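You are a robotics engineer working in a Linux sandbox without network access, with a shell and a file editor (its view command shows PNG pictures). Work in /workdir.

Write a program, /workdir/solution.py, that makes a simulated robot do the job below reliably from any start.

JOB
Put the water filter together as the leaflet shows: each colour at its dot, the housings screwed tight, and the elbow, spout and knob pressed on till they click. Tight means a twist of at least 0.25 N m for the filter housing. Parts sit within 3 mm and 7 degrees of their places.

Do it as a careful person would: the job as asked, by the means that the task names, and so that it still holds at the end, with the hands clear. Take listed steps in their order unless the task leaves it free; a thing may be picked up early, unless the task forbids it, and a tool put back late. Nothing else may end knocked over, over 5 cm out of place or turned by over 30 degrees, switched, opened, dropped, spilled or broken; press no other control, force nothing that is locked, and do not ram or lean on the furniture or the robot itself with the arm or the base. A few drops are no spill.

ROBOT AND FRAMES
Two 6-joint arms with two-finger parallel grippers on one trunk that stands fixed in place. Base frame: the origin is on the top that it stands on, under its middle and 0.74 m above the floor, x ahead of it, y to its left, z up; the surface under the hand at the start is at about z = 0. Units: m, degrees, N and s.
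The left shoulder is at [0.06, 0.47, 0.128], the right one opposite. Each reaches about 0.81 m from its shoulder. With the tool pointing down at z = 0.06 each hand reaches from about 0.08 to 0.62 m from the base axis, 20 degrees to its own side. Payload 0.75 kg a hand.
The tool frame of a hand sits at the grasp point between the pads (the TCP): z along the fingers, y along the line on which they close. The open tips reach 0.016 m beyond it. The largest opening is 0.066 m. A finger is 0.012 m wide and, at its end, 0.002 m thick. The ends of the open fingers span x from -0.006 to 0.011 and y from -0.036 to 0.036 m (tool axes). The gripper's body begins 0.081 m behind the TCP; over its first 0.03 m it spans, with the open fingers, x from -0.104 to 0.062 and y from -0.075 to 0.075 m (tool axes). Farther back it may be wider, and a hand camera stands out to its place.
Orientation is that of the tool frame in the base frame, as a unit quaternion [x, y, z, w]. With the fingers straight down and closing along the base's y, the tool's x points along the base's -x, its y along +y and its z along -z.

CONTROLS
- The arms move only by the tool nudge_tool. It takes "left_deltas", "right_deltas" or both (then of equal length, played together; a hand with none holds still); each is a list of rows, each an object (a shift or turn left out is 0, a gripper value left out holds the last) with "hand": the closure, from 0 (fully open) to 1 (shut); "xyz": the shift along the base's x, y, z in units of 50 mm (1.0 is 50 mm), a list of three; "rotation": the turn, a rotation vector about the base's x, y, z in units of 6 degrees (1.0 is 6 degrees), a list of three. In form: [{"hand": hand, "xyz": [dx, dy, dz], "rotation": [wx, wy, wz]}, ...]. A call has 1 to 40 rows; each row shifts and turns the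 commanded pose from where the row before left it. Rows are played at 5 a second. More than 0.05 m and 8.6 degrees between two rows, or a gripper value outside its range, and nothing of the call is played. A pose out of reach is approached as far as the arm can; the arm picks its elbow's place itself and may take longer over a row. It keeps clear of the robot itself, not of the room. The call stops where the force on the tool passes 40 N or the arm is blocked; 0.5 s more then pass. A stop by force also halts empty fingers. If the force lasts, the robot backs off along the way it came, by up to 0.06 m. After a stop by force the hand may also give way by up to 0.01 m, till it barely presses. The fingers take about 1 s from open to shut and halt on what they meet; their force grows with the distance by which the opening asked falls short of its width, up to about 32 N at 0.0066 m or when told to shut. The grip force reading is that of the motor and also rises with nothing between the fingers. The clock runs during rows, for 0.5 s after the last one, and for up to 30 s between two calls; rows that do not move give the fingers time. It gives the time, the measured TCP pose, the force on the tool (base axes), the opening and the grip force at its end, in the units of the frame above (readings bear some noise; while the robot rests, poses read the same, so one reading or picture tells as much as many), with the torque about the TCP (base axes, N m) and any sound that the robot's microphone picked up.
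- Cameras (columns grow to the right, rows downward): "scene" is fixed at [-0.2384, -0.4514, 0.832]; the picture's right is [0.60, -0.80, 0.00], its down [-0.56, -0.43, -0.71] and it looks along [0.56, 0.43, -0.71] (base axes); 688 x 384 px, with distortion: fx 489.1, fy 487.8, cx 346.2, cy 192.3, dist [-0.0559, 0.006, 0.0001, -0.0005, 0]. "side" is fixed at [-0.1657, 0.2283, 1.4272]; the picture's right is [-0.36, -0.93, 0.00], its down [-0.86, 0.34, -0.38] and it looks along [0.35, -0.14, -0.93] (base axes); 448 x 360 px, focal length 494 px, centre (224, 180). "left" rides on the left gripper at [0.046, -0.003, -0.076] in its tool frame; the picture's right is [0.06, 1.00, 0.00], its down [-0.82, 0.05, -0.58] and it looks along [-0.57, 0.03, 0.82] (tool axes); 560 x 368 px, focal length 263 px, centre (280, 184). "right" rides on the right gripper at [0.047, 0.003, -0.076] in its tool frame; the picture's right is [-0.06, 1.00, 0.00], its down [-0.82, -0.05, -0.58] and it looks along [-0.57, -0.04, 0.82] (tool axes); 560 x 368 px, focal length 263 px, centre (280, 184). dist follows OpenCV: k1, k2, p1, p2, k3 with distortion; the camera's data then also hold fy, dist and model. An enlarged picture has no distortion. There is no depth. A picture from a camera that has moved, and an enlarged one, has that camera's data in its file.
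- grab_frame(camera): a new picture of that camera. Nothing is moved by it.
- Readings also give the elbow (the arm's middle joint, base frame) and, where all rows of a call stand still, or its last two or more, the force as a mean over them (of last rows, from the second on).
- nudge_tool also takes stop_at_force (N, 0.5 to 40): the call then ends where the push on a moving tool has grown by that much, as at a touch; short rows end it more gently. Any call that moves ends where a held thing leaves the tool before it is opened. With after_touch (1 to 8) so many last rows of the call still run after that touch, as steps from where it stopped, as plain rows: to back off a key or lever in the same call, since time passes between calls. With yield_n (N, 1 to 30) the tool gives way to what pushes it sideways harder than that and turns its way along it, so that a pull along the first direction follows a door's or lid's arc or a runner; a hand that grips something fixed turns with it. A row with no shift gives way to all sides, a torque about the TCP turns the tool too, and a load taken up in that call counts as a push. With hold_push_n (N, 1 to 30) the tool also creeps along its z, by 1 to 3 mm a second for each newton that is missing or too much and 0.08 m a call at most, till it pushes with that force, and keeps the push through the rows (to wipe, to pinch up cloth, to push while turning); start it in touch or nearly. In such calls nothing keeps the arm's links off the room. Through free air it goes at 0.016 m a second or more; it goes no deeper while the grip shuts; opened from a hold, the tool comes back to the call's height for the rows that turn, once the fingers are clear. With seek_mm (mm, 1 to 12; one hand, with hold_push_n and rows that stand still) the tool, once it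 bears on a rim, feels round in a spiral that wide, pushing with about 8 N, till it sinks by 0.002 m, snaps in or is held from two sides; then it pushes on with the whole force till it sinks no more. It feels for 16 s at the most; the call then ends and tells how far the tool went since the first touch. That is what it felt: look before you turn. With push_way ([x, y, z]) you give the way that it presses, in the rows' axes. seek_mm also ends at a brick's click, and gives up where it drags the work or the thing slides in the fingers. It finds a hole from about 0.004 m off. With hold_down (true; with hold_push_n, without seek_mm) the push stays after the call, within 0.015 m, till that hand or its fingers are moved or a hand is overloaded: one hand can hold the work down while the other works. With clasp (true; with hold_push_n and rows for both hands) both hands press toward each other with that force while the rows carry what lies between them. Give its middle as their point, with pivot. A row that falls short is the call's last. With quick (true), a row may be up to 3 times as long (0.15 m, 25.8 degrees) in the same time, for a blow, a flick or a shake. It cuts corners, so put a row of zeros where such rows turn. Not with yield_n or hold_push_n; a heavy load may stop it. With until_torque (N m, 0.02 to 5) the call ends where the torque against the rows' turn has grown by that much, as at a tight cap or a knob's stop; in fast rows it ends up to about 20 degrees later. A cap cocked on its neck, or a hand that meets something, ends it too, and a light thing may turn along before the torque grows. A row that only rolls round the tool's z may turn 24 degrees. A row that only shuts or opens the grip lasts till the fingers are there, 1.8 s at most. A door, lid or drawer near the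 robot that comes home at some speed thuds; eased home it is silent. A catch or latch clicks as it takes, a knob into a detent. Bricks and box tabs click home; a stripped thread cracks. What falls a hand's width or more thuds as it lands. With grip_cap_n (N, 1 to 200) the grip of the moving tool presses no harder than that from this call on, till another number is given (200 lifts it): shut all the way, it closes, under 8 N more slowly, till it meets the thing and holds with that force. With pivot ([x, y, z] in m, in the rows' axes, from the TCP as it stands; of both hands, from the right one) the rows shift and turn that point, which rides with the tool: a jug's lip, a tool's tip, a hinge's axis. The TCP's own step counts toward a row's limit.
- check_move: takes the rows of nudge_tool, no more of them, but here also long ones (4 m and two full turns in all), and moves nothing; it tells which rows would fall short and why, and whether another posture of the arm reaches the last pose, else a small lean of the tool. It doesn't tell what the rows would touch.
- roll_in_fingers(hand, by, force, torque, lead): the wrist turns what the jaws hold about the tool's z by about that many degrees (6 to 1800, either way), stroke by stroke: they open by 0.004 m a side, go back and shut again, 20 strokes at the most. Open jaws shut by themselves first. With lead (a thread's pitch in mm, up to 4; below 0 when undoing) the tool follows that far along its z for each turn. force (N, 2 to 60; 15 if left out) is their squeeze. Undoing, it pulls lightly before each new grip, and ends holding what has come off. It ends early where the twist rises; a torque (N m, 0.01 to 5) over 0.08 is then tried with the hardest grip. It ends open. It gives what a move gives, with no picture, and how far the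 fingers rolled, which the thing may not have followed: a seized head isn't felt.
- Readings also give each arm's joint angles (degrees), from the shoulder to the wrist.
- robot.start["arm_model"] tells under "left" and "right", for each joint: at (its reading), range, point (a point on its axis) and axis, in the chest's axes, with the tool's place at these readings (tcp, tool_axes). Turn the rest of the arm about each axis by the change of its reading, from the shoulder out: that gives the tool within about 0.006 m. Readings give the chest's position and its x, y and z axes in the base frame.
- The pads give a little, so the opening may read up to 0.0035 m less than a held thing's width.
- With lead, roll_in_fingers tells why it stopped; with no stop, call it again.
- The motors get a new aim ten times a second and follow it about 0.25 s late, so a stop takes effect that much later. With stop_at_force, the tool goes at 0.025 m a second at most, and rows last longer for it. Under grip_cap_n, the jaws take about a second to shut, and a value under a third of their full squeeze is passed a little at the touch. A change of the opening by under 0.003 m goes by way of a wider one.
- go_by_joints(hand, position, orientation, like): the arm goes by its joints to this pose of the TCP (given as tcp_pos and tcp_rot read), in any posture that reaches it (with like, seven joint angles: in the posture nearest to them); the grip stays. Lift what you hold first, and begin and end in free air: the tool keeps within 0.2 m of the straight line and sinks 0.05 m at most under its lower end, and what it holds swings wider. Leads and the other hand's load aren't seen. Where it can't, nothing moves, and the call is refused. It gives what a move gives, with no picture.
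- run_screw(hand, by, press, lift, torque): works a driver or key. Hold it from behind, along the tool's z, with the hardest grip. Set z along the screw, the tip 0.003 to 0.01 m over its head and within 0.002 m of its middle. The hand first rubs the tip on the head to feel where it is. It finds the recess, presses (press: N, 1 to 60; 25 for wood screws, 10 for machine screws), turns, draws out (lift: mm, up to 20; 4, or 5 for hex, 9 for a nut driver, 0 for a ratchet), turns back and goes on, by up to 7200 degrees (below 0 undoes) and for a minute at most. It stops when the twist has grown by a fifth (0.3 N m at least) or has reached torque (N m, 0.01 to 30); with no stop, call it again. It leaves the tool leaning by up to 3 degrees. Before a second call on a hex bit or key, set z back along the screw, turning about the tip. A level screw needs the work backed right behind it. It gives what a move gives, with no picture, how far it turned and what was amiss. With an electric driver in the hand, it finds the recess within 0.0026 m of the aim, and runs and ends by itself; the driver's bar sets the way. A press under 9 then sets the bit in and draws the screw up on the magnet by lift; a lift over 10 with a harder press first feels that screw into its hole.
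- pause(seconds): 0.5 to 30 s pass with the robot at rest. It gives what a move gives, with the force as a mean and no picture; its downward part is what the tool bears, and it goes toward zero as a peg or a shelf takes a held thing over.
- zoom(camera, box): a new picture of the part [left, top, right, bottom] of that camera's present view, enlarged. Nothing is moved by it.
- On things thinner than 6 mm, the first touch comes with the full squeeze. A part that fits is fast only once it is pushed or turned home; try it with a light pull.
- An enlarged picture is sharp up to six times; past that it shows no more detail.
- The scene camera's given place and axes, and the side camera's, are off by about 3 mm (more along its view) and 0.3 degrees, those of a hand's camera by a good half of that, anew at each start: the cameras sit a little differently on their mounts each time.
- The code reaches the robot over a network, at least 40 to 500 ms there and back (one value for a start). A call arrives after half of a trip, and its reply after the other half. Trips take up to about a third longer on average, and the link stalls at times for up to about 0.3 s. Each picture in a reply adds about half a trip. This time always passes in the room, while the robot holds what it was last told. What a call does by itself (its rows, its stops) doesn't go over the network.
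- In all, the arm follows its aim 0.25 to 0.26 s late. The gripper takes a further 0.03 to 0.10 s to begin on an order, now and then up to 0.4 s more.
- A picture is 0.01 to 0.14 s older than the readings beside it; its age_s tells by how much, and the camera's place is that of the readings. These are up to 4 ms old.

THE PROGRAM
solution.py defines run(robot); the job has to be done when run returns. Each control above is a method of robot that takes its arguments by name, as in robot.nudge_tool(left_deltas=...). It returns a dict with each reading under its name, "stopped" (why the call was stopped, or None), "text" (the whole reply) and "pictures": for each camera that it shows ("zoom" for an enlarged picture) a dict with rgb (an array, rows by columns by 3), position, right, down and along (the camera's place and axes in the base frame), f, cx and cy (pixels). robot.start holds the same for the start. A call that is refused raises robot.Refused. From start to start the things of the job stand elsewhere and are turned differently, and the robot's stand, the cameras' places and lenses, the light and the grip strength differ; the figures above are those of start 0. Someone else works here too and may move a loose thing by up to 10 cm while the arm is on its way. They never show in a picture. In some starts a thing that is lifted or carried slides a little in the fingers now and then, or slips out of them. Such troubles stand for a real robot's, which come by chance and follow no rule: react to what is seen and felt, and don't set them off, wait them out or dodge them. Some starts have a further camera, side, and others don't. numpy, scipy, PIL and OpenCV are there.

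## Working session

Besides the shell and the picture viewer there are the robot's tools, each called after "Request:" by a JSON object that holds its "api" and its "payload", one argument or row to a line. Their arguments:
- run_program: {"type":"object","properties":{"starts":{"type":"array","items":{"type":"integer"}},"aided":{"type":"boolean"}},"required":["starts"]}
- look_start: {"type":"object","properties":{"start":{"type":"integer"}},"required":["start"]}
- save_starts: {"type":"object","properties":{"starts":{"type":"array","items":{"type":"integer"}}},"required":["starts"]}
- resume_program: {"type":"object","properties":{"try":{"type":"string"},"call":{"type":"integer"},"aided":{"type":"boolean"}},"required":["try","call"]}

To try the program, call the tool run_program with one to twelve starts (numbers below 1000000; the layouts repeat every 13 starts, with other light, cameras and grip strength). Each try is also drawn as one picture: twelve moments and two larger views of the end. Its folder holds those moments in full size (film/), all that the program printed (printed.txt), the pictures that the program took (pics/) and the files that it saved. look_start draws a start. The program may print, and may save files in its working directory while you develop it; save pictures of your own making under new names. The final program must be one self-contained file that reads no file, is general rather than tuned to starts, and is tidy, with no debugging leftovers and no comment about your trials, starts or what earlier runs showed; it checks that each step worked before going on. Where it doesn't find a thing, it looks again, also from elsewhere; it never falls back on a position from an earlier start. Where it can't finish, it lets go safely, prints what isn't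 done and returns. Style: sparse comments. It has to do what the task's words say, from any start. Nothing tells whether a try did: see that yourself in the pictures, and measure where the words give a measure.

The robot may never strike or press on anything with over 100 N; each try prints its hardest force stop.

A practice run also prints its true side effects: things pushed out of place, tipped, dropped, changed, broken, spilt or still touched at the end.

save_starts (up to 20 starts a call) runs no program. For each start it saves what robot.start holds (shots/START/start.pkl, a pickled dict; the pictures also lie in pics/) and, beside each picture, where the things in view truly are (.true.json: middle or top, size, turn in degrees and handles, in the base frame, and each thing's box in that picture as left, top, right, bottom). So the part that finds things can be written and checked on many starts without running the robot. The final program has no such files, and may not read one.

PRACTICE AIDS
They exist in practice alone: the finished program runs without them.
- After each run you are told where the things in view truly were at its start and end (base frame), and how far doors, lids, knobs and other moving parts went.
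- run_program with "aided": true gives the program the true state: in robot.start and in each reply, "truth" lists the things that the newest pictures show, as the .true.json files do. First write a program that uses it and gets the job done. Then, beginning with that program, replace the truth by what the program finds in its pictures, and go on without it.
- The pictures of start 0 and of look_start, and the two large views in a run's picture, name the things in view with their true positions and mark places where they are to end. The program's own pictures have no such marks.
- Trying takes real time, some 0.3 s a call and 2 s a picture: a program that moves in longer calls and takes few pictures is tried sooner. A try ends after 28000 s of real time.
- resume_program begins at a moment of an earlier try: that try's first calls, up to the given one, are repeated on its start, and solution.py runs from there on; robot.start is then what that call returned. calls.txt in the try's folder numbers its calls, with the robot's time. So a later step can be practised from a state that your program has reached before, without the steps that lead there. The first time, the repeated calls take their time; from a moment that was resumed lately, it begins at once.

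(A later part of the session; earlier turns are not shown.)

```bash
cd /workdir/dev; cat src/e_arm.py src/f_rig.py
```

```text
# ---------------------------------------------------------------- moving

class Obstacles:
    """Signed distances to the table, the walls, the leaflet, the robot's stand and the things."""

    def __init__(self, board, things, balls=(), floor=0.0, bare=False):
        posts = [(np.array([-0.005, 0, 0.3]), UP, 0.3, 0.06)]
        for x, y, _ in SHOULDER.values():
            posts += [(np.array([x, y, 0]), UP, 0.082, 0.113), (np.array([x, y, 0]), UP, 0.14, 0.072)]
        self.boxes, self.floor = [], floor
        self.walls = apply(board.T, (0.375, 0.6, 0))[:2]
        balls = [np.reshape(balls, (-1, 4))]
        for thing in things if bare else [board] + things:
            shape = thing.shape
            posts += [(apply(thing.T, (x, y, (z0 + z1) / 2)), thing.axis, (z1 - z0) / 2, max(r0, r1))
                      for x, y, z0, z1, r0, r1, _ in shape.cones if z1 - z0 > 0.5 * MM]
            balls.append(placed(thing.T, shape.tube[::2]))
            if shape is LEAFLET:
                self.boxes.append((inv(thing.T @ pose(None, -0.05 * UP)), shape.box + [0.008, 0.008, 0.054]))
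            elif shape.box is not None:
                self.boxes.append((inv(thing.T), shape.box))
        posts += [(b[:3], UP, 0.8 * b[3], b[3]) for b in np.vstack(balls)]
        self.centre, self.axis, self.half, self.radius = (np.array(column) for column in zip(*posts))
        self.level, self.far = (self.centre * self.axis).sum(1), (self.centre ** 2).sum(1)

    def clearance(self, balls):
        p = balls[:, :3]
        h = p @ self.axis.T - self.level
        r = np.sqrt(np.maximum((p * p).sum(1)[:, None] - 2 * p @ self.centre.T + self.far - h * h, 0)) - self.radius
        h = np.abs(h) - self.half
        gaps = [np.where((h > 0) & (r > 0), np.hypot(h, r), np.maximum(h, r)).min(1), p[:, 2] - self.floor,
                (self.walls - p[:, :2]).min(1)]
        for T, half in self.boxes:
            d = np.abs(apply(T, p)) - half
            gaps.append(norm(np.maximum(d, 0), axis=1) + np.minimum(d.max(1), 0))
        return np.min(gaps, 0) - balls[:, 3]


SHORT = np.array([1.5, 1.5, 1.5, 4, 4, 4]) * DEG


class Arm:
    """One arm. Poses are true ones; joint angles are as read."""

    def __init__(self, side, rig):
        self.side, self.rig, self.calibration = side, rig, rig.calibration
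        self.read(rig.robot.start)
        self.command, self.way = self.q.copy(), np.zeros(6)
        self.mount = inv(self.reading) @ View(rig.robot.start['pictures'][side], side, rig.calibration).given
        self.held = self.grasp = None

    def read(self, reply):
        self.reading = pose(Rotation.from_quat(reply[self.side + '_tcp_rot']).as_matrix(), reply[self.side + '_tcp_pos'])
        self.q = joints_for(self.side, self.reading)
        self.gap, self.force = reply[self.side + '_finger_gap'], np.array(reply[self.side + '_force'])
        self.twist = reply[self.side + '_wrist_torque'][2]

    @property
    def T(self):
        return self.calibration.tool(self.side, self.q)

    def solve(self, T, exact=True):
        """The joint angles for a pose, or None if it is out of reach; plans, not exact, keep some reach in hand."""
        true = joints_for(self.side, T)
        q = true - self.calibration.x[self.calibration.offset[self.side]]
        if exact:
            q = true - self.calibration.bend(self.side, q)
        inside = (q > JOINT_LOW).all() and (q < JOINT_HIGH).all() and true[2] > JOINT_LOW[2] - 5 * DEG
        return q if inside and norm(T[:3, 3] - T[:3, 2] * HAND - SHOULDER[self.side]) < (0.604 if exact else 0.595) else None

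    def balls(self, q=None, gap=None):
        q = self.q if q is None else q
        return arm_balls(self.side, q + self.calibration.x[self.calibration.offset[self.side]], self.gap if gap is None else gap)

    def slack(self, q, way):
        """How far the command must lead each joint, against friction and weight, when it moves that way."""
        load = gravity_torque(self.side, q)[1]
        return (np.array([0.26, 0.17 + 0.085 * load, 0.55, 0.15, 0.2, 0.3]) * way - [0, 0.15 * load, 0.6, 0, 0.07, 0]) * DEG

    def sync(self):
        """Sets the command to where the arm is, as it is not known after a stop."""
        self.command, self.way = self.q + self.slack(self.q, 0), np.zeros(6)
        T = chain(self.side, self.command)[2]
        with contextlib.suppress(Trouble):
            self.rig.call('go_by_joints', hand=self.side, position=T[:3, 3].tolist(), like=np.insert(self.q / DEG, 2, 0).tolist(),
                          orientation=Rotation.from_matrix(T[:3, :3]).as_quat().tolist())

    def rows(self, path, step):
        """Rows that carry the command along joint waypoints, in steps of at most that length."""
        extra = (self.command - self.q - self.slack(self.q, self.way)) * (np.abs(path - self.q) < SHORT).all()
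        rows, before = [], self.q
        for q in path:
            self.way = np.clip(self.way + (q - before) / (0.08 * DEG), -1, 1)
            goal, before = q + self.slack(q, self.way) + extra, q
            for count in itertools.count(1):
                poses = [chain(self.side, self.command + (goal - self.command) * i / count)[2] for i in range(count + 1)]
                moves = np.array([np.r_[b[:3, 3] - a[:3, 3], rot_vector(b[:3, :3] @ a[:3, :3].T)] for a, b in zip(poses, poses[1:])])
                if norm(moves[:, :3], axis=1).max() < step and norm(moves[:, 3:], axis=1).max() < 8.4 * DEG:
                    break
            rows += [{'xyz': (m[:3] / 0.05).tolist(), 'rotation': (m[3:] / (6 * DEG)).tolist()} for m in moves]
            self.command = goal
        return rows

    def play(self, rows, **options):
        for first in range(0, len(rows), 40):
            reply = self.rig.call('nudge_tool', **{self.side + '_deltas': rows[first:first + 40]}, **options)
            if reply['stopped']:
                self.sync()
                raise Trouble(f"the {self.side} arm was stopped: {reply['stopped']}")

    def follow(self, path, step=0.048, free=True):
        """Moves along joint waypoints; in free air it must arrive."""
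        for waypoints, limit in ((path, 0.009), (path[-1:], 0.015)):
            self.play(self.rows(waypoints, step))
            miss = log_pose(inv(self.reading) @ chain(self.side, path[-1])[2])
            if not free or (norm(miss[:3]) < limit and norm(miss[3:]) < 3 * DEG):
                return
            self.rig.note('ASTRAY', miss[:3] * 1e3, miss[3:] / DEG, self.force) #D
            self.sync()
        raise Trouble(f'the {self.side} arm falls short')

    def line(self, goal, step=0.02, **options):
        start = self.T
        count = int(norm(goal[:3, 3] - start[:3, 3]) / step + 1)
        turn = rot_vector(goal[:3, :3] @ start[:3, :3].T)
        return self.sweep([pose(rot(turn * s) @ start[:3, :3], start[:3, 3] + s * (goal[:3, 3] - start[:3, 3]))
                           for s in np.arange(1, count + 1) / count], **options)

    def sweep(self, poses, **options):
        path = [self.solve(T) for T in poses]
        if any(q is None for q in path):
            raise Trouble(f'the {self.side} arm cannot reach')
        return self.follow(path, **options)

    def plumb(self, shift, point):
        """Shifts that point of the tool a little, sparing the waist and the elbow, which stick and jump."""
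        origins, axes = joint_axes(chain(self.side, self.q + self.calibration.bend(self.side, self.q)))
        J = np.cross(axes, apply(self.T, point) - origins).T
        J *= [abs(unit(J[:, 0]) @ shift) > 2.5 * MM, shift[2] != 0, 0, 1, 1, 0]
        J[2] *= shift[2] != 0
        self.follow([self.q + np.linalg.solve(J.T @ J + 1e-5 * np.eye(6), J.T @ shift)], 0.008, free=False)

    def trim(self, point, spot, across=0.6 * MM):
        """Brings that point of the tool over the spot, and no lower than it."""
        for _ in range(6):
            miss = spot - apply(self.T, point)
            self.rig.note('  trim', miss * -1e3, self.force) #D
            if norm(miss[:2]) < across and miss[2] < 2.5 * MM:
                return
            self.plumb(np.r_[0.8 * miss[:2], miss[2] * (miss[2] >= 2.5 * MM)], point)

    def lower(self, point, spot, step, steer=True, patience=0.009):
        """Steps that point of the tool down to the spot, or till it bears on something; returns the height left."""
        idle = 0
        while True:
            miss = spot - apply(self.T, point)
            if miss[2] > -1 * MM or idle > patience:
                return -miss[2]
            drop = min(step, 0.8 * MM - miss[2])
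            self.plumb(np.r_[0.6 * miss[:2] * (steer and norm(miss[:2]) > 0.6 * MM), -drop], point)
            idle = max(0, idle + 0.8 * drop + apply(self.T, point)[2] - spot[2] + miss[2])
            self.rig.note('  low', (apply(self.T, point) - spot) * 1e3, self.force) #D

    def grip(self, gap, **options):
        self.play([{'hand': float(np.clip(1 - gap / OPEN, 0, 1))}], **options)

    def clearance(self, q, obstacles, gap=None):
        balls = self.balls(q, gap)
        if self.held:
            tool = chain(self.side, q + self.calibration.x[self.calibration.offset[self.side]])[2]
            points = apply(tool @ self.grasp, self.held.shape.hull)
            balls = np.vstack([balls, np.c_[points, np.zeros(len(points))]])
        return min(obstacles.clearance(balls).min(), self.folded(balls))

    @staticmethod
    def folded(balls):
        """The room between the hand and the upper arm."""
        upper, hand = balls[:len(UPPER_BALLS):2], balls[len(UPPER_BALLS) + len(FORE_BALLS)::3]
        return (norm(upper[:, None, :3] - hand[:, :3], axis=2) - upper[:, 3:] - hand[:, 3]).min()

    def raised(self, q, lift):
        """Joint angles with the fingertips that much higher; the tool leans out if the reach asks for it."""
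        T = self.calibration.tool(self.side, q)
        hinge = np.cross(unit((T[:3, 3] - SHOULDER[self.side]) * [1, 1, 0]), UP)
        for lean in (0, 5, 10, -10, 20, -20, 30):
            found = self.solve(pose(rot(hinge * lean * DEG) @ T[:3, :3], T[:3, 3] + UP * lift))
            if found is not None and np.abs(found - q).max() < 90 * DEG:
                return found

    def route(self, goal, obstacles, margin=0.014):
        """Joint waypoints to the goal that keep clear of everything, as low as may be; or None."""
        ends = [(self.calibration.tool(self.side, q)[:3, 3], self.clearance(q, obstacles)) for q in (self.q, goal)]

        def clear(a, b):
            count = int(np.abs((b - a) * [1, 1, 1, 0.5, 0.5, 0.3]).max() / (1.3 * DEG)) + 1
            for i in sorted(range(1, count + 1), key=lambda n: -(n & -n)):
                q = a + (b - a) * i / count
                here = chain(self.side, q + self.calibration.x[self.calibration.offset[self.side]])[2][:3, 3]
                need = min([margin] + [room - 0.003 + 0.15 * norm(here - end) for end, room in ends])
                if self.clearance(q, obstacles) < need:
                    return False
            return True

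        if clear(self.q, goal):
            return [goal]
        for level in np.arange(0.06, 0.36, 0.03):
            vias = [self.raised(q, level - end[2]) if level > end[2] + 0.005 else q for q, (end, _) in zip((self.q, goal), ends)]
            if all(q is not None for q in vias) and clear(*vias) and clear(self.q, vias[0]) and clear(vias[1], goal):
                return [q for q in vias if q is not self.q and q is not goal] + [goal]
        chance = np.random.default_rng(0)
        for lift in (0.03, 0.08, 0.15):
            a, b = (self.raised(q, lift) for q in (self.q, goal))
            a, b = a if a is not None and clear(self.q, a) else self.q, b if b is not None and clear(b, goal) else goal
            for _ in range(40):
                via = np.clip(a + (b - a) * chance.uniform(0, 1, 6) + chance.normal(0, 20 * DEG, 6), JOINT_LOW, JOINT_HIGH)
                if self.clearance(via, obstacles) > margin and clear(a, via) and clear(via, b):
                    return [a, via, b, goal]


# ---------------------------------------------------------------- the robot and what it knows of the table

TALLEST = 0.14
STAND = np.vstack([np.c_[along(np.zeros(3), (-0.14, 0, 0.75), 30), np.r_[0.045, 0.035, np.full(28, 0.025)]]]
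                  + [np.c_[p * [1, 1, 0] + z * UP + r * circle(16), np.full(16, size)] for p in SHOULDER.values()
                     for z, r, size in ((0.01, 0.087, 0.02), (0.03, 0.04, 0.028), (0.08, 0.025, 0.03), (0.15, 0.015, 0.035))]
                  + [np.c_[along(p * [1, 1, 0.3], p * [1, 1, 0.3] - [0.21, 0, 0], 5), np.full(5, 0.06)] for p in SHOULDER.values()])


class Rig:
    def __init__(self, robot):
        self.robot, self.calibration = robot, Calibration()
        self.arms = {side: Arm(side, self) for side in SIDES}
        self.fixed = {name: View(picture, name, self.calibration) for name, picture in robot.start['pictures'].items()
                      if name in ('scene', 'side')}
        self.board = self.leaflet = self.base = None
        self.floor = TALLEST
        self.parts, self.done, self.gains, self.sounds = [], [], {}, ''

    def call(self, name, **arguments):
        try:
            reply = getattr(self.robot, name)(**arguments)
        except self.robot.Refused as refusal:
            raise Trouble(f'{name} was refused: {refusal}') from None
        self.sounds += str(reply.get('heard', ''))
        if 'heard' in reply: self.note('HEARD', reply['heard']) #D
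        if 'left_tcp_pos' in reply:
            for arm in self.arms.values():
                arm.read(reply)
                if arm.held:
                    arm.held.T = arm.T @ arm.grasp
        return reply

    def note(self, *words, view=None, thing=None): #D
        self.robot.note(*words, view=view, thing=thing) #D
 #D
    def things(self, *without):
        return [t for t in [self.board, self.leaflet, self.base] + self.parts if t is not None and t not in without]

    def other(self, arm):
        return self.arms['left' if arm.side == 'right' else 'right']

    def obstacles(self, arm, *without):
        return Obstacles(self.board, self.things(self.board, arm.held, *without), self.other(arm).balls()[::2], self.floor)

    def picture(self, camera, box=None):
        if box is None:
            picture = self.call('grab_frame', camera=camera)['pictures'][camera]
        else:
            picture = self.call('zoom', camera=camera, box=[float(b) for b in box])['pictures']['zoom']
        arm = self.arms.get(camera)
        view = View(picture, camera, self.calibration, arm and arm.mount)
        for other in self.arms.values():
            if other is arm:
                view.hide_fingers(arm.gap)
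                view.hide_balls(other.balls()[:len(UPPER_BALLS)])
            else:
                view.hide_balls(other.balls())
        view.hide_balls(STAND)
        if box is None:
            view.balance(self.things())
            self.gains.setdefault(camera, []).append(view.gain)
        view.gain = np.median(self.gains[camera][-9:], 0)
        return view

    def tiles(self, camera, low, high, scale):
        """Enlarged pictures, at about scale px a metre, that cover a stretch of the table."""
        whole = self.fixed[camera]
        grid = np.mgrid[low[0]:high[0]:12j, low[1]:high[1]:20j, 0.03:0.03:1j].reshape(3, -1).T
        uv, depth = whole.project(grid)
        size = whole.size / np.clip(scale * np.median(depth) / whole.f, 1.05, 6)
        uv = np.clip(uv, 0, whole.size)
        first, last = np.maximum(uv.min(0) - 8, 0), np.minimum(uv.max(0) + 8, whole.size)
        counts = np.ceil((last - first - 0.25 * size) / (0.75 * size)).astype(int)
        views = []
        for index in np.ndindex(*np.maximum(counts, 1)):
            share = np.where(counts > 1, np.array(index) / np.maximum(counts - 1, 1), 0.5)
            corner = np.clip(first + (last - first - size) * share, 0, whole.size - size)
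            if (np.abs(uv - corner - size / 2) < 0.45 * size).all(1).any():
                views.append(self.picture(camera, np.r_[corner, corner + size]))
        return views

    def travel(self, arm, goal):
        path = None if goal is None else arm.route(goal, self.obstacles(arm))
        if path is None:
            raise Trouble(f'the {arm.side} arm finds no free way')
        arm.follow(path, 0.03 if arm.held else 0.048)

    def park(self, arm, waist=0.0):
        goal = np.array([waist * np.sign(SHOULDER[arm.side][1]), -8, 85, 0, 100, 0]) * DEG
        if np.abs(goal - arm.q).max() > 8 * DEG:
            self.travel(arm, goal)

    def viewpoint(self, arm, spot, distance, turn=0.0, pitch=0.0, below=18.0):
        """Joint angles that show the spot from that distance, about as wished; or None."""
        obstacles = self.obstacles(arm)
        aim = apply(arm.mount, (0, 0, 0)) + distance * rot_y(-below * DEG)[:, 2]
        changes = itertools.product((0, 20, -20, 45, -45, 90, -90, 135, -135), (0, 10, -10, 20, -20, 35, -35))
        for swing, lean in sorted(changes, key=lambda c: abs(c[0]) + 3 * abs(c[1])):
            R = downward(heading(spot - SHOULDER[arm.side]) + (turn + swing) * DEG, (pitch + lean) * DEG)
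            q = arm.solve(pose(R, spot - R @ aim))
            if q is not None and q[2] > 35 * DEG and arm.clearance(q, obstacles) > 0.015:
                return q

    def look(self, arm, spot, distance, **wishes):
        q = self.viewpoint(arm, np.asarray(spot, float), distance, **wishes)
        if q is None:
            raise Trouble(f'the {arm.side} arm cannot look there')
        self.travel(arm, q)
        return self.picture(arm.side)

    def enlarged(self, view, spot, size):
        """A new picture from the same camera of what lies within size of the spot."""
        uv, depth = view.project(spot)
        box = view.size * np.clip(2 * size * view.f / depth / view.size[1], 1 / 6, 0.95)
        corner = np.clip(uv - box / 2, 0, view.size - box)
        return self.picture(view.camera, np.r_[corner, corner + box])

    def sight_fingers(self, arm, view):
        """Corrects the hand camera's mount by where the fingertips show."""
        tool, cal = Thing('knob', self.calibration.tool(arm.side, view.q)), self.calibration
        tool.gap, middle = arm.gap, pose(None, tool.shape.middle)
        info = fit(tool, [view], [], 0.005, np.r_[[0.004] * 3, [0.01] * 3], make=FingerEdges)
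        if tool.score > 0.55:
            seen = inv(view.T) @ tool.T @ middle
            noise = np.linalg.inv(info / 2 + np.diag([1e3] * 3 + [10] * 3)) + np.diag([0.3 * MM] * 3 + [0.5 * DEG] * 3) ** 2
            states = cal.camera[arm.side]
            cal.update(lambda x: log_pose(inv(seen) @ inv(arm.mount @ exp_pose(x[states])) @ middle), noise, [states], 30)
            view.refresh()
        return tool.score

    def sight_base(self, view, reach):
        """Fits the base in the view and lets the calibration learn from it; True if that went well."""
        cal = self.calibration
        view.refresh()
        base, others = self.base.at(cal.base_pose()), self.things(self.base)
        if reach > 0.008:
            edges = Edges(view, base, others)
            if len(edges) < 40:
                return False
            shift = edges.best_shift(reach)[0] / view.f
            base.T = view.T @ pose(rot((-shift[1], shift[0], 0))) @ inv(view.T) @ base.T
            fit(base, [view], others, 0.008)
        info = fit(base, [view], others, 0.003)
        if base.score < 0.4 or sum(map(len, base.edges)) < 50:
            return False
        middle = pose(None, BASE.middle)
        seen = inv(view.T) @ base.T @ middle
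        lever = np.eye(6)
        lever[:3, 3:] = np.cross(np.eye(3), inv(seen)[:3, 3])
        noise = np.linalg.inv(info / 3 + np.diag([1e2] * 3 + [1] * 3)) + lever @ np.diag([0.3 * MM] * 3 + [0.07 * DEG] * 3) ** 2 @ lever.T
        states = [cal.camera[view.camera], cal.base] + ([] if view.q is None else [cal.offset[view.camera], cal.sag[view.camera]])
        good = cal.update(lambda x: log_pose(inv(seen) @ inv(view.pose_for(x)) @ cal.base_pose(x) @ middle), noise, states, 60)
        self.base.T = cal.base_pose()
        view.refresh()
        return good
```

```bash
cd /workdir/dev; cat src/g_find.py src/g_parts.py src/h_survey.py
```

```text
# ---------------------------------------------------------------- finding things

def find_board(views):
    cell = 0.005
    grid = np.moveaxis(np.mgrid[-0.1:0.9:cell, -0.7:0.7:cell, BOARD.height:BOARD.height:1j][..., 0], 0, -1)
    votes = np.zeros(grid.shape[:2], np.float32)
    for view in views:
        uv, _ = view.project(grid)
        votes += view.shows(uv) * (likeness(view.sample(uv), WOOD) - 0.25)
    votes[(grid[..., 0] < 0) | (np.abs(grid[..., 1]) > 0.58)] = -0.25
    options = []
    for yaw in np.arange(-30, 31, 2) * DEG:
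        local = np.moveaxis(np.mgrid[-0.45:0.4501:cell, -0.45:0.4501:cell], 0, -1) @ rot_z(yaw)[:2, :2]
        sums = cv2.filter2D(votes, -1, (np.abs(local) < BOARD.box[:2]).all(-1).astype(np.float32), borderType=cv2.BORDER_CONSTANT)
        options.append((sums.max(), yaw, grid[np.unravel_index(sums.argmax(), sums.shape)]))
    _, yaw, spot = max(options, key=lambda o: o[0])
    board = Thing('board', pose(rot_z(yaw), spot * [1, 1, 0]))
    fit(board, views, [], 0.015, LEVEL)
    return board


def find_leaflet(views, board):
    """The leaflet leans back behind the board."""
    options = []
    for y, yaw in itertools.product((-0.08, -0.04, 0, 0.04, 0.08), (-8, 0, 8)):
        T = board.T @ pose(rot_z(yaw * DEG), (0.175, y, 0)) @ pose(rot_y(-60 * DEG)) @ pose(None, (LEAFLET.box[0], 0, 0))
        options.append(Thing('leaflet', T))
        fit(options[-1], views, [board], 0.025, LEVEL)
    return max(options, key=lambda t: t.score)


def blobs(view, colour, level, smallest, largest, shades=(-0.6, 0.3)):
    """Patches of a colour whose area (m2), if they are at that level, is within bounds: their pixels."""
    mask = (likeness(cv2.blur(view.rgb, (3, 3)) * view.gain, colour, shades) > 0.4) & (view.hidden == 0)
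    count, labels, stats, centres = cv2.connectedComponentsWithStats(mask.astype(np.uint8))
    spots = view.on_level(centres, level)
    area = stats[:, 4] * (view.project(spots)[1] / view.f) ** 2
    good = (area > smallest) & (area < largest) & (stats[:, 4] > 5) & (np.abs(spots[:, :2] - [0.33, 0]) < [0.42, 0.62]).all(1)
    for i in np.flatnonzero(good[1:]) + 1:
        x, y, w, h, _ = stats[i]
        yield np.argwhere(labels[y:y + h, x:x + w] == i)[:, ::-1] + np.array([x, y], float)


def find_base(views, others):
    """Any two of its coloured dots tell where the base may be; its edges decide."""
    options = []
    level = BOARD.height + BASE.height
    for view in views:
        seen = [[view.on_level(b.mean(0), level) for b in blobs(view, dot[0], level, 1.5e-5, 3e-4)] for dot in DOTS[:3]]
        for i, j in ((0, 1), (0, 2), (1, 2)):
            a, b = (np.array([*DOTS[k][1:3], 0]) * MM for k in (i, j))
            for p, q in itertools.product(seen[i], seen[j]):
                if abs(norm(q - p) - norm(b - a)) < 0.002 + 0.04 * norm(b - a):
                    R = rot_z(heading(q - p) - heading(b - a))
                    base = Thing('base', pose(R, ((p + q) / 2 - R @ (a + b) / 2) * [1, 1, 0] + UP * BOARD.height))
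                    if not any(t.score > 0.5 and norm(t.T - base.T) < 0.1 for t in options):
                        fit(base, [view], others, 0.008, LEVEL * [1, 1, 6, 3, 3, 1])
                        options.append(base)
    return max([t for t in options if t.score > 0.4], key=lambda t: t.score * sum(map(len, t.edges)), default=None)


def ground(board, points):
    """The height of the table or the board under the points."""
    return BOARD.height * (np.abs(apply(inv(board.T), points)[..., :2]) < BOARD.box[:2]).all(-1)


def resting(kind, R, spot, level):
    """A part turned by R, its middle over the spot and its lowest point at that level."""
    shape = SHAPES[kind]
    low = ((shape.hull - shape.middle) @ R[2]).min()
    return Thing(kind, pose(R, np.r_[spot[:2], level - low] - R @ shape.middle))


def rest_poses(kind, spot, board):
    """The ways in which a part may rest about that spot: standing, leaning on the board's edge or lying."""
    shape = SHAPES[kind]
    around = np.unique(ground(board, spot + 0.015 * circle(8)))
    twists = [rot_z(a * DEG) for a in range(0, 360, 24 if len(shape.tube) else 360)]
    options = [resting(kind, R, spot, level) for level in around for R in twists]
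    local = apply(inv(board.T), spot)[:2]
    for i in (0, 1):
        beyond = np.abs(local) - BOARD.box[:2]
        if -0.012 < beyond[i] < shape.radius + 0.008 and beyond[1 - i] < shape.radius:
            out = heading(board.T[:3, i] * np.sign(local[i]))
            tilts = (14, 28, 44) if shape.height < 1.5 * shape.radius else (25,)
            options += [resting(kind, tipped(out, tilt * DEG) @ R, spot, 0) for tilt in tilts for R in twists[::2]]
    if shape.height > shape.radius:
        ends = 360 if len(shape.tube) or kind == 'housing' else 180
        rolls = [rot_z(a * DEG) for a in ((-80, 80) if len(shape.tube) else (0,))]
        options += [resting(kind, tipped(a * DEG, np.pi / 2) @ R, spot, level)
                    for a in range(0, ends, 20) for R in rolls for level in around]
    return options


def best_views(views, spot, size, count):
    """The views that show the spot best, from directions that differ."""
    ranked = []
    for view in views:
        uv, depth = view.project(spot + size * np.r_[circle(8), [UP, 0 * UP]])
        share = view.shows(uv).mean()
        if share > 0.5 and depth[0] > 0.04:
            ranked.append([share ** 3 * min(view.f / depth[0], 1600), unit(view.origin - spot), view])
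    chosen = []
    while ranked and len(chosen) < count:
        ranked.sort(key=lambda entry: entry[0])
        _, way, view = ranked.pop()
        chosen.append(view)
        for entry in ranked:
            entry[0] *= min(1, 0.05 + angle_between(way, entry[1]) / (25 * DEG))
    return chosen


def free_room(points, things, board):
    """How far the points are, sideways, from anything but the board."""
    balls = np.c_[points[:, :2], np.full((len(points), 2), (0.015, 0))]
    return Obstacles(board, [t for t in things if t is not board], floor=-1, bare=True).clearance(balls)


def likely_spots(shape, level, half, views, things, board, low, high, count):
    """Spots where the views agree on a patch of that half size and the part's colour (for chrome: sharp lines)."""
    cell = np.clip(half / 4, 0.003, 0.006)
    grid = np.moveaxis(np.mgrid[low[0]:high[0]:cell, low[1]:high[1]:cell, 0:0:1j][..., 0], 0, -1)
    grid[..., 2] = ground(board, grid) + level
    points = grid.reshape(-1, 3)
    total, weight = np.zeros(len(points)), np.zeros(len(points))
    for view in views:
        uv, depth = view.project(points)
        rows = np.flatnonzero(view.shows(uv) & (depth > 0.05) & (view.f / depth > 450))
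        if not len(rows):
            continue
        free = 1 - view.covered(things)
        sums = cv2.integral(np.dstack([view.evidence(shape.colour) * free, free]).astype(np.float32))
        boxes = []
        for size in (half, 1.3 * half + 0.008):
            r = (size * view.f / depth[rows])[:, None]
            (x0, y0), (x1, y1) = (np.clip(uv[rows] + 1 + s * r, 0, view.size).astype(int).T for s in (-1, 1))
            boxes.append((sums[y1, x1] - sums[y0, x1] - sums[y1, x0] + sums[y0, x0]) / (4 * r * r))
        inner, rim = boxes[0], boxes[1] - boxes[0] * (half / size) ** 2
        seen = np.clip(inner[:, 1], 0, 1) ** 3
        contrast = inner[:, 0] / (inner[:, 1] + 0.05) - rim[:, 0] / (rim[:, 1] + 0.05)
        total[rows] += seen * np.sqrt(np.maximum(contrast, 0))
        weight[rows] += seen
    votes = cv2.GaussianBlur((total / (weight + 0.5)).reshape(grid.shape[:2]), (3, 3), 0).ravel()
    rows = np.flatnonzero(votes > 0.1)
    votes[rows[free_room(points[rows], things, board) < 0.5 * shape.radius]] = 0
    spots = []
    while len(spots) < count and votes.max() > 0.1:
        spots.append(points[votes.argmax()])
        votes[norm(points - spots[-1], axis=1) < 1.3 * half] = 0
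    return spots


def refit(part, views, things, doubt):
    upright = part.axis[2] > 0.999
    spread = [0.02, 0.02] + ([0.001, 0.01, 0.01] if upright else [0.003, 0.1, 0.1]) + [0.3]
    fit(part, views, things, 0.002 + 0.06 * part.shape.reach, spread, doubt=doubt, hunt=0.004 + 0.1 * part.shape.reach)
    part.score += 0.02 * upright


def examine(kind, spot, views, things, board, doubt):
    """The pose of a part of that kind near the spot that suits the views best."""
    shape = SHAPES[kind]
    views = best_views(views, spot, shape.radius, 4)
    options = rest_poses(kind, spot, board)
    for option in options:
        shifts = []
        for view in views[:2]:
            edges = Edges(view, option, things)
            if len(edges) > 12:
                shift, score = edges.best_shift(0.004 + 0.3 * shape.reach)
                shifts.append((score, view.on_level(view.project(option.centre)[0] + shift, option.centre[2]) - option.centre))
        if shifts:
            option.score = sum(score for score, _ in shifts)
            option.T = moved(option.T, max(shifts, key=lambda s: s[0])[1])
    options = sorted(options, key=lambda t: -t.score)[:3]
    for option in options:
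        refit(option, views, things, doubt)
    best = max(options, key=lambda t: t.score)
    if len(shape.tube) and best.axis[2] > 0.7:
        turns = [rot_z(a * DEG) for a in range(30, 360, 30)]
    else:
        turns = [rot_y(np.pi)] * int(kind == 'housing' and best.axis[2] < 0.7)
    options = [Thing(kind, best.T @ pose(R, shape.middle - R @ shape.middle)) for R in turns if 0.4 < best.score < 0.75]
    for option in options:
        refit(option, views, things, doubt)
    return max([best] + options, key=lambda t: t.score)


def overlap(a, b):
    """Whether two parts would stand in each other."""
    def core(t):
        return t.centre + np.outer((-1, 0, 1), t.axis) * max(t.shape.height / 2 - t.shape.radius, 0)
    return norm(core(a)[:, None] - core(b), axis=2).min() < 0.7 * (a.shape.radius + b.shape.radius)


def find_parts(kind, count, views, things, board, low, high, doubt=2.5 * MM):
    shape, found = SHAPES[kind], []
    level = (shape.height + min(shape.height, 2 * shape.radius)) / 4
    half = max(0.85 * np.hypot(shape.radius, shape.height / 3), 1.2 * shape.cones[0, 6])
    spots = likely_spots(shape, level, half, views, things, board, low, high, count + (9 if kind == 'spout' else 4))
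    if kind == 'spout':
        necks = likely_spots(shape, 0.055, 0.012, views, things, board, low, high, 5)
        spots = [p - UP * (0.055 - level) for p in necks] + spots
    loose = [t for t in things if t.kind in SHAPES]
    for spot in spots:
        if sum(t.score > 1.25 * shape.least for t in found) >= count:
            break
        part = examine(kind, spot, views, things + found, board, doubt)
        rivals = loose + [t for t in found if t.score > part.score]
        if part.score > shape.least and not any(overlap(part, t) for t in rivals):
            if free_room(part.centre[None], [t for t in things if t not in loose], board) > 0.4 * shape.radius:
                found = [t for t in found if not overlap(part, t)] + [part]
    return sorted(found, key=lambda t: -t.score)[:count]


TABLE_LOW, TABLE_HIGH = (0.02, -0.56), (0.66, 0.58)
WANTED = {'housing': 3, 'cap': 3, 'mineral cartridge': 1, 'washer': 3, 'flow limiter': 1, 'check valve': 1,
          'carbon cartridge': 1, 'seal': 3, 'knob': 1, 'sediment cartridge': 1, 'elbow': 1, 'spout': 1}


class Survey(Rig):
    def first_look(self):
        """Finds the board, the leaflet and the base with the fixed cameras; returns their enlarged pictures."""
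        views = [self.picture(camera) for camera in self.fixed]
        self.board = find_board(views)
        self.leaflet = find_leaflet(views, self.board)
        for arm in self.arms.values():
            arm.sync()
            self.sight_fingers(arm, self.picture(arm.side))
            self.park(arm)
        views = [view for camera in self.fixed for view in self.tiles(camera, TABLE_LOW, TABLE_HIGH, 1100)]
        self.base = find_base(views, self.things())
        if self.base is None:
            raise Trouble('the base is not to be seen')
        self.calibration.free_base(self.base.T, 0.02)
        for camera in self.fixed:
            for view in self.tiles(camera, self.base.centre - 0.02, self.base.centre + 0.02, 1200)[:1]:
                views.append(view)
                self.sight_base(view, 0.015)
        return views

    def calibrate(self, arm):
        """Looks at the base from varied postures; returns the pictures."""
        views, sighted = [], 0
        near = self.base.centre + 0.04 * unit((SHOULDER[arm.side] - self.base.centre) * [1, 1, 0])
        for distance, turn, pitch, below in ((0.36, 0, 10, 20), (0.3, 60, 0, 16), (0.3, 130, -20, 16), (0.27, 0, -10, 14),
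                                             (0.3, -70, 10, 16), (0.36, -25, 35, 20), (0.27, 25, 30, 16)):
            try:
                views.append(self.look(arm, near, distance, turn=turn * np.sign(SHOULDER[arm.side][1]), pitch=pitch, below=below))
            except Trouble:
                continue
            self.sight_fingers(arm, views[-1])
            sighted += self.sight_base(views[-1], 0.05 if sighted < 1 else 0.02 if sighted < 4 else 0.01)
        if sighted < 4:
            raise Trouble(f'the {arm.side} hand camera does not find the base')
        return views

    def scan(self, arm, turn=0.0):
        """Pictures of the arm's half of the table."""
        views = []
        for x, y in ((0.47, 0.27), (0.5, 0.45), (0.3, 0.42), (0.18, 0.3), (0.15, 0.1), (0.3, 0.2)):
            try:
                views.append(self.look(arm, (x, y * np.sign(SHOULDER[arm.side][1]), 0), 0.34, turn=turn, pitch=0, below=17))
            except Trouble:
                continue
        return views

    def missing(self):
        there = [t.kind for t in self.parts] + self.done
        return {kind: count - there.count(kind) for kind, count in WANTED.items() if count > there.count(kind)}

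    def gather(self, views, low=TABLE_LOW, high=TABLE_HIGH):
        """Adds the missing parts that the views show."""
        for view in views:
            view.refresh()
        for kind, count in self.missing().items():
            found = find_parts(kind, count, views, self.things(), self.board, low, high)
            self.parts += found
            for t in found: self.note('found', kind, t.score, t.T[:3, 3] * 1e3, angle_between(t.axis, UP) / DEG) #D
        for view in views:
            view.maps = {}

    def lift_clear(self, arm):
        tip = apply(arm.T, TIP)[2] - (arm.held.shape.reach if arm.held else 0)
        goal = arm.raised(arm.q, TALLEST + 0.03 - tip) if tip < TALLEST + 0.02 else None
        if goal is not None:
            self.travel(arm, goal)

    def search(self, spot=None):
        """Looks for the missing parts: first about the spot, then over the whole table."""
        for arm in self.arms.values():
            self.lift_clear(arm)
        self.floor = TALLEST
        try:
            if spot is not None:
                spot = np.r_[spot[:2], 0.02]
                arm = min(self.arms.values(), key=lambda a: norm(SHOULDER[a.side] - spot))
                self.park(self.other(arm))
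                views = [self.look(arm, spot, 0.33, turn=turn, below=16) for turn in (-45, 45)]
                self.park(arm)
                views += [view for camera in self.fixed for view in self.tiles(camera, spot - 0.1, spot + 0.1, 1100)]
                self.gather(views, np.maximum(spot[:2] - 0.16, TABLE_LOW), np.minimum(spot[:2] + 0.16, TABLE_HIGH))
            for turn in (30, -40):
                if self.missing():
                    views = []
                    for arm in self.arms.values():
                        self.park(self.other(arm), turn / 2)
                        views += self.scan(arm, turn)
                    self.park(arm, turn / 2)
                    self.gather(views + [view for camera in self.fixed for view in self.tiles(camera, TABLE_LOW, TABLE_HIGH, 1100)])
        finally:
            self.floor = 0

    def survey(self):
        views = self.first_look()
        for arm in self.arms.values():
            views += self.calibrate(arm) + self.scan(arm)
            self.park(arm)
        for view in views:
            view.refresh()
        fit(self.board, views, self.things(self.board), 0.008, LEVEL, doubt=0.002)
        self.gather(views)
        self.search()
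```

```bash
cd /workdir/dev; cat src/i_plan.py src/c_kin.py
```

```text
# ---------------------------------------------------------------- choosing grips

# How far above its foot (mm) the fingers may take each part; the first is the best.
GRIP_HEIGHTS = {'seal': (0,), 'washer': (0,), 'cap': (6,), 'housing': (68, 78, 52), 'flow limiter': (13.5,), 'check valve': (13.5,),
                'elbow': (18, 26), 'spout': (26, 18), 'knob': (11,), 'sediment cartridge': (42, 52),
                'carbon cartridge': (42, 52), 'mineral cartridge': (42, 52)}
PITCHES = np.array([0, 8, 15, 22, 29, 36, 44, 52, 60, 68, -10, -20, -30, -40]) * DEG
TWISTS = np.arange(0, 360, 15) * DEG
FLIP = np.diag([1.0, -1, -1, 1])


def gripping(shape, pitch, height):
    """The tool's pose in the frame of a part that it holds; flat rings are taken with the tips at their foot."""
    R, lean = downward(0, pitch), np.sin(pitch)
    if height == 0:
        return pose(R, UP * (4.7 - 4 * abs(lean)) * abs(lean) * MM - R @ (TIP + [4 * MM * lean, 0, 0]))
    return pose(R, UP * height * MM - R @ (TIP - UP * 3 * MM))


def aligned(shape, T, like):
    """The pose T, a round part's being twisted about its axis to be nearest to like."""
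    M = T[:3, :3].T @ like[:3, :3]
    return T if len(shape.tube) else T @ pose(rot_z(np.arctan2(M[1, 0] - M[0, 1], M[0, 0] + M[1, 1])))


def flipped(shape, T):
    return T @ pose(None, UP * shape.height) @ FLIP


def two_ended(shape):
    return shape.cones[:, 6].min() > 0


def opening(shape):
    return min(2 * shape.radius + 0.014, OPEN)


def backed(T, distance):
    return moved(T, -distance * T[:3, 2])


def stand_off(part, tool):
    """How far back from a grip the fingers are clear of the part, and the camera sees it well."""
    points = apply(inv(tool) @ part.T, part.shape.hull)
    return max(TIP[2] - points[np.abs(points[:, 0]) < 0.03, 2].min() + 0.016, 0.04)


class Site:
    """A pose at which a part is taken or put down; it comes to or leaves it straight down or up, by rise."""

    def __init__(self, rig, part, T, rise=0.02):
        self.part, self.rise, self.costs = Thing(part.kind, T), rise, {}
        self.obstacles = Obstacles(rig.board, rig.things(rig.board, part))

    def cost(self, arm, grip, twists):
        """The cost of the best way for the hand to be here with that grip, and the tool's pose for it."""
        key = arm.side, grip.tobytes(), tuple(twists)
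        if key not in self.costs:
            options, best = [], (np.inf, None)
            for twist in twists:
                T = self.part.T @ pose(rot_z(twist)) @ grip
                q = arm.solve(T, exact=False) if T[2, 2] < -0.3 else None
                if q is not None:
                    near = np.minimum(q - JOINT_LOW, JOINT_HIGH - q)
                    skew = abs(T[2, 1]) if self.part.axis[2] < 0.99 else 0
                    options.append((0.6 * np.exp(-near / (8 * DEG)).sum() + 0.04 * (q[3] ** 2 + q[5] ** 2) + 8 * skew ** 2, T))
            for cost, T in sorted(options, key=lambda o: o[0]):
                if cost >= best[0]:
                    break
                best = min(best, (cost + self.crowding(arm, T), T), key=lambda o: o[0])
            self.costs[key] = best
        return self.costs[key]

    def crowding(self, arm, T):
        back, worst = stand_off(self.part, T), 0
        poses = [moved(T, UP * 3 * MM), backed(T, back), moved(T, UP * self.rise), backed(T, back / 2), backed(T, back / 5)]
        path = [arm.solve(p, exact=False) for p in poses]
        if any(q is None or np.abs(q - path[0]).max() > 60 * DEG for q in path):
            return np.inf
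        for i, q in enumerate(path):
            balls = arm.balls(q, opening(self.part.shape))
            room = self.obstacles.clearance(balls)
            fingers, body = room[-len(FINGER_BALLS):], room[:-len(FINGER_BALLS)].min()
            if i == 0:
                lifted = self.obstacles.clearance(balls[-len(FINGER_BALLS):] + [0, 0, 4 * MM, 0])
                fingers = np.where(lifted - fingers > 3.9 * MM, fingers + 4 * MM * (fingers > 2.3 * MM), fingers)
            if fingers.min() < 1.5 * MM or body < 3 * MM or arm.folded(balls) < 0.005:
                return np.inf
            worst = max(worst, 2 * np.exp(-fingers.min() / (2 * MM)) + 2 * np.exp(-body / (6 * MM)))
        return worst


def grips_for(part):
    """Grips as (cost, the tool's pose in the part's frame, the twists that are left free)."""
    shape, grips = part.shape, []
    for (i, height), pitch in itertools.product(enumerate(GRIP_HEIGHTS[part.kind]), PITCHES):
        cost, grip = 0.15 * i + (pitch / (35 * DEG)) ** 2 * (1 if pitch > 0 else 1.5), gripping(shape, pitch, height)
        hand = np.vstack([HAND_BALLS, finger_balls(2 * shape.radius + 0.004)])
        for twist in TWISTS if len(shape.tube) else (0,):
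            T = pose(rot_z(twist)) @ grip
            balls = placed(T, hand)
            tube = (norm(balls[:, None, :3] - shape.tube[:, :3], axis=2) - balls[:, 3:] - shape.tube[:, 3]).min(initial=1)
            beside, above = norm(balls[:, :2], axis=1) - shape.radius, balls[:, 2] - shape.height
            if tube > 4 * MM and (np.maximum(beside, above) - balls[:, 3]).min() > 0:
                grips.append((cost + np.exp(-tube / (4 * MM)), T, (0,) if len(shape.tube) else TWISTS))
    return grips


class Move:
    """One grip that carries a part from a site to another."""

    def __init__(self, cost=np.inf, arm=None, start=None, take=None, end=None, put=None):
        self.cost, self.arm, self.start, self.take, self.end, self.put = cost, arm, start, take, end, put


def best_move(arms, grips, starts, end, weight=1.0):
    best = Move()
    for (cost, grip, twists), arm, start in itertools.product(sorted(grips, key=lambda g: g[0]), arms, starts):
        if weight * cost < best.cost:
            first, take = start.cost(arm, grip, twists)
            if weight * cost + first < best.cost:
                second, put = end.cost(arm, grip, TWISTS if end.rise < 0.0205 else twists)
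                if weight * cost + first + second < best.cost:
                    best = Move(weight * cost + first + second, arm, start, take, end, put)
    return best


def plan_strokes(rig, part):
    """The arm, the grip and the run of its twists, clockwise, that turn the standing part best."""
    site, best = Site(rig, part, pose(None, part.T[:3, 3])), (0, None)
    for arm, pitch in itertools.product(rig.arms.values(), np.arange(0, 30, 4) * DEG):
        grip, runs = gripping(part.shape, pitch, 75), [[]]
        for twist in heading(part.centre - SHOULDER[arm.side]) + np.arange(90, -91, -15) * DEG:
            q = arm.solve(site.part.T @ pose(rot_z(twist)) @ grip, exact=False)
            if q is not None and q[2] > 40 * DEG and arm.clearance(q, site.obstacles, OPEN) > 0.008:
                runs[-1].append(twist)
            else:
                runs.append([])
        run = max(runs, key=len)
        best = max(best, ((len(run) - 1) * np.exp(-pitch / (25 * DEG)), (arm, grip, run)), key=lambda option: option[0])
    if best[1] is None:
        raise Trouble(f'there is no room to turn the {part.kind}')
    return best[1]


def spare_spots(rig, part, places, count):
    """Level spots with free room, within easy reach of the arms nearest to the places."""
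    grid = np.mgrid[0.08:0.52:0.02, -0.42:0.43:0.02, 0:0:1j].reshape(3, -1).T
    levels = ground(rig.board, grid[:, None] + (part.shape.radius + 0.012) * circle(8))
    grid[:, 2] = levels[:, 0]
    grid = grid[np.ptp(levels, axis=1) == 0]
    room = free_room(grid, rig.things(part), rig.board) - part.shape.radius
    shoulders = [min(SHOULDER.values(), key=lambda s: norm(s - p)) for p in places]
    cost = sum(np.maximum(np.abs(norm((grid - s)[:, :2], axis=1) - 0.39) - 0.09, 0) for s in shoulders)
    cost += 1.5 * np.maximum(0.07 - room, 0) + 0.03 * norm(grid - places[0], axis=1)
    cost[room < 0.018] = np.inf
    spots = []
    while len(spots) < count and cost.min() < np.inf:
        spots.append(grid[cost.argmin()])
        cost[norm(grid - spots[-1], axis=1) < 0.05] = np.inf
    return spots


def plan(rig, part, seat, rise):
    """The next move that brings the part toward its seat: straight there, or by way of a spare spot."""
    shape, arms, grips = part.shape, list(rig.arms.values()), grips_for(part)
    poses = [part.T, flipped(shape, part.T)] if two_ended(shape) else [part.T]
    starts = [Site(rig, part, T) for T in poses if T[2, 2] > -0.5]
    end = Site(rig, part, seat, max(rise, 0.021))
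    care = 5 if part.kind == 'washer' else 2
    best = best_move(arms, grips, starts, end, care)
    total = best.cost
    if total > 1.6:
        for spot in spare_spots(rig, part, (part.centre, seat[:3, 3]), 7):
            middle = Site(rig, part, pose(None, spot))
            first = best_move(arms, grips, starts, middle, 0.2)
            if first.cost + 1 < total:
                turned = first.put @ inv(first.take) @ first.start.part.T
                cost = first.cost + 1 + best_move(arms, grips, [Site(rig, part, turned)], end, care).cost
                if cost < total:
                    best, total = first, cost
    best.final, best.cost = best.end is end, total
    return best


# ---------------------------------------------------------------- the arms' geometry

SIDES = ('left', 'right')
SHOULDER = {'left': np.array([0.06, 0.47, 0.128]), 'right': np.array([0.06, -0.47, 0.128])}
UPPER, FORE, HAND = np.array([0.06, 0, 0.3]), 0.3, 0.1997
JOINT_LOW = np.array([-170, -100, 22, -170, 14, -170]) * DEG
JOINT_HIGH = np.array([170, 66, 168, 170, 122, 170]) * DEG
OPEN = 0.066
TIP = np.array([0.0025, 0, 0.016])


def chain(side, q):
    """Poses of the upper arm, the forearm and the tool."""
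    upper = pose(rot_z(q[0]) @ rot_y(q[1]), SHOULDER[side])
    fore = pose(upper[:3, :3] @ rot_y(q[2]) @ rot_z(q[3]), apply(upper, UPPER))
    R = fore[:3, :3] @ rot_y(q[4]) @ rot_z(q[5])
    return upper, fore, pose(R, apply(fore, UP * FORE) + R[:, 2] * HAND)


def joint_axes(links):
    upper, fore, tool = links
    wrist = apply(fore, UP * FORE)
    return (np.array([upper[:3, 3]] * 2 + [fore[:3, 3]] * 2 + [wrist] * 2),
            np.array([UP, upper[:3, 1], upper[:3, 1], fore[:3, 2], fore[:3, 1], tool[:3, 2]]))


def joints_for(side, T):
    w = T[:3, 3] - T[:3, 2] * HAND - SHOULDER[side]
    d, length, crook = norm(w), norm(UPPER), np.arctan2(UPPER[0], UPPER[2])
    a = np.arccos(np.clip((length ** 2 + d * d - FORE ** 2) / (2 * length * d), -1, 1))
    b = np.arccos(np.clip((d * d - length ** 2 - FORE ** 2) / (2 * FORE * length), -1, 1))
    q = [heading(w), np.arctan2(norm(w[:2]), w[2]) - a - crook, b + crook]
    M = (rot_z(q[0]) @ rot_y(q[1] + q[2])).T @ T[:3, :3]
    return np.array(q + [heading(M[:, 2]), np.arccos(np.clip(M[2, 2], -1, 1)), np.arctan2(M[2, 1], -M[2, 0])])


def gravity_torque(side, q):
    links = chain(side, q)
    points, axes = joint_axes(links)
    torque = np.zeros(6)
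    for mass, link, spot, n in zip((0.8, 0.9, 0.9), links, (UPPER / 2, UP * FORE / 2, (-0.012, 0, -0.11)), (2, 4, 6)):
        lever = apply(link, spot) - points[:n]
        torque[:n] += 9.8 * mass * (axes[:n, 1] * lever[:, 0] - axes[:n, 0] * lever[:, 1])
    return torque


def mirrored(rows):
    return np.array([(x, s * y, z, r) for x, y, z, r in rows for s in ((1, -1) if y else (1,))], float) * MM


# Spheres (x, y, z, r) that cover the links; the fingers' y counts outward from their pads.
UPPER_BALLS = mirrored([(0, 22, z, 34) for z in (120, 180, 240, 295)] + [(60, 22, 300, 36)])
FORE_BALLS = mirrored([(0, 0, z, 46) for z in (50, 110, 170, 230, 295)])
HAND_BALLS = mirrored([(0, 0, z, 42) for z in (-190, -160, -130)] + [(x, y, -97, 17) for x in (-16, 14) for y in (0, 30, 60)]
                      + [(x, 12, z, 17) for x, z in ((-55, -118), (-86, -98), (-86, -122))] + [(48, 0, -82, 16), (32, 0, -98, 14)])
FINGER_BALLS = mirrored([(x, 1.2, 14.8, 1.2) for x in (-1.6, 2.5, 6.6)] + [(x, 2.6, 7, 2.2) for x in (-3.2, 2.5, 7.8)]
                        + [(x, 4.4, -3, 3) for x in (-6, 2, 10)] + [(x, 6.8, -15, 4) for x in (-9, 2, 12)]
                        + [(x, 9.5, -28, 5.5) for x in (-12, 13)] + [(x, 13, -43, 9) for x in (-14, 0, 16)]
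                        + [(x, 17, -63, 14) for x in (-11, 13)])
FINGER_HULLS = [np.array(h) * MM for h in (
    [(8, -0.6, 17), (-3, -0.6, 17), (8, 2.5, 17), (-24, 4, -45), (24, 4, -45), (25, 18, -45), (-24, 18, -45)],
    [(x, y, z) for x, z in ((23, -32), (29, -41), (-5, -45), (20, -60), (-24, -70)) for y in (2, 34)])]


def finger_balls(gap):
    return FINGER_BALLS + np.outer(np.sign(FINGER_BALLS[:, 1]), [0, gap / 2, 0, 0])


def placed(T, balls):
    return np.c_[apply(T, balls[:, :3]), balls[:, 3]]


def arm_balls(side, q, gap):
    upper, fore, tool = chain(side, q)
    return np.vstack([placed(upper, UPPER_BALLS), placed(fore, FORE_BALLS), placed(tool, HAND_BALLS),
                      placed(tool, finger_balls(gap))])


class Calibration:
    """Kalman filter for what the readings miss: joint offsets, sag, camera mounts; and the base's place."""

    def __init__(self):
        names = ('left', 'right', 'scene', 'side')
        self.camera = {name: slice(6 * i, 6 * i + 6) for i, name in enumerate(names)}
        self.offset = {'left': slice(24, 30), 'right': slice(30, 36)}
        self.sag = {'left': slice(36, 40), 'right': slice(40, 44)}
        self.base = slice(44, 47)
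        self.x = np.zeros(47)
        self.x[36:44] = np.tile([-0.02, -0.14, -0.2, -0.27], 2) * DEG
        self.P = np.diag(np.r_[np.tile([1.5 * MM] * 3 + [0.25 * DEG] * 3, 2),
                               np.tile([2.5 * MM] * 2 + [5 * MM] + [0.3 * DEG] * 3, 2),
                               np.full(12, 2.5 * DEG), np.tile([0.03, 0.08, 0.15, 0.2], 2) * DEG, 1, 1, 1] ** 2)

    def bend(self, side, q, x=None):
        x = self.x if x is None else x
        return x[self.offset[side]] + np.r_[0, x[self.sag[side]], 0] * gravity_torque(side, q)

    def tool(self, side, q, x=None):
        return chain(side, q + self.bend(side, q, x))[2]

    def base_pose(self, x=None):
        bx, by, yaw = (self.x if x is None else x)[self.base]
        return pose(rot_z(yaw), (bx, by, BOARD.height))

    def free_base(self, T, spread):
        self.x[self.base] = T[0, 3], T[1, 3], heading(T[:3, 0])
        self.P[self.base, :] = self.P[:, self.base] = 0
        self.P[self.base, self.base] = np.diag([spread, spread, spread / 0.1]) ** 2

    def loosen_base(self, spread):
        self.P[self.base, self.base] += np.diag([spread, spread, spread / 0.15]) ** 2

    def update(self, error, noise, states, gate=np.inf):
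        """Drives error(x) to zero; returns False, and changes nothing, if it is too unlikely."""
        states = np.r_[tuple(states)]
        x = self.x
        for _ in range(3):
            e = error(x)
            J = np.zeros((len(e), len(x)))
            for i in states:
                J[:, i] = (error(x + 1e-5 * (np.arange(len(x)) == i)) - e) / 1e-5
            S = J @ self.P @ J.T + noise
            K = self.P @ J.T @ np.linalg.inv(S)
            innovation = e + J @ (self.x - x)
            x, last = self.x - K @ innovation, x
            if norm(x - last) < 2e-3:
                break
        self.surprise = innovation @ np.linalg.solve(S, innovation)
        if self.surprise > gate:
            return False
        self.x, self.P = x, self.P - K @ S @ K.T
        return True
```

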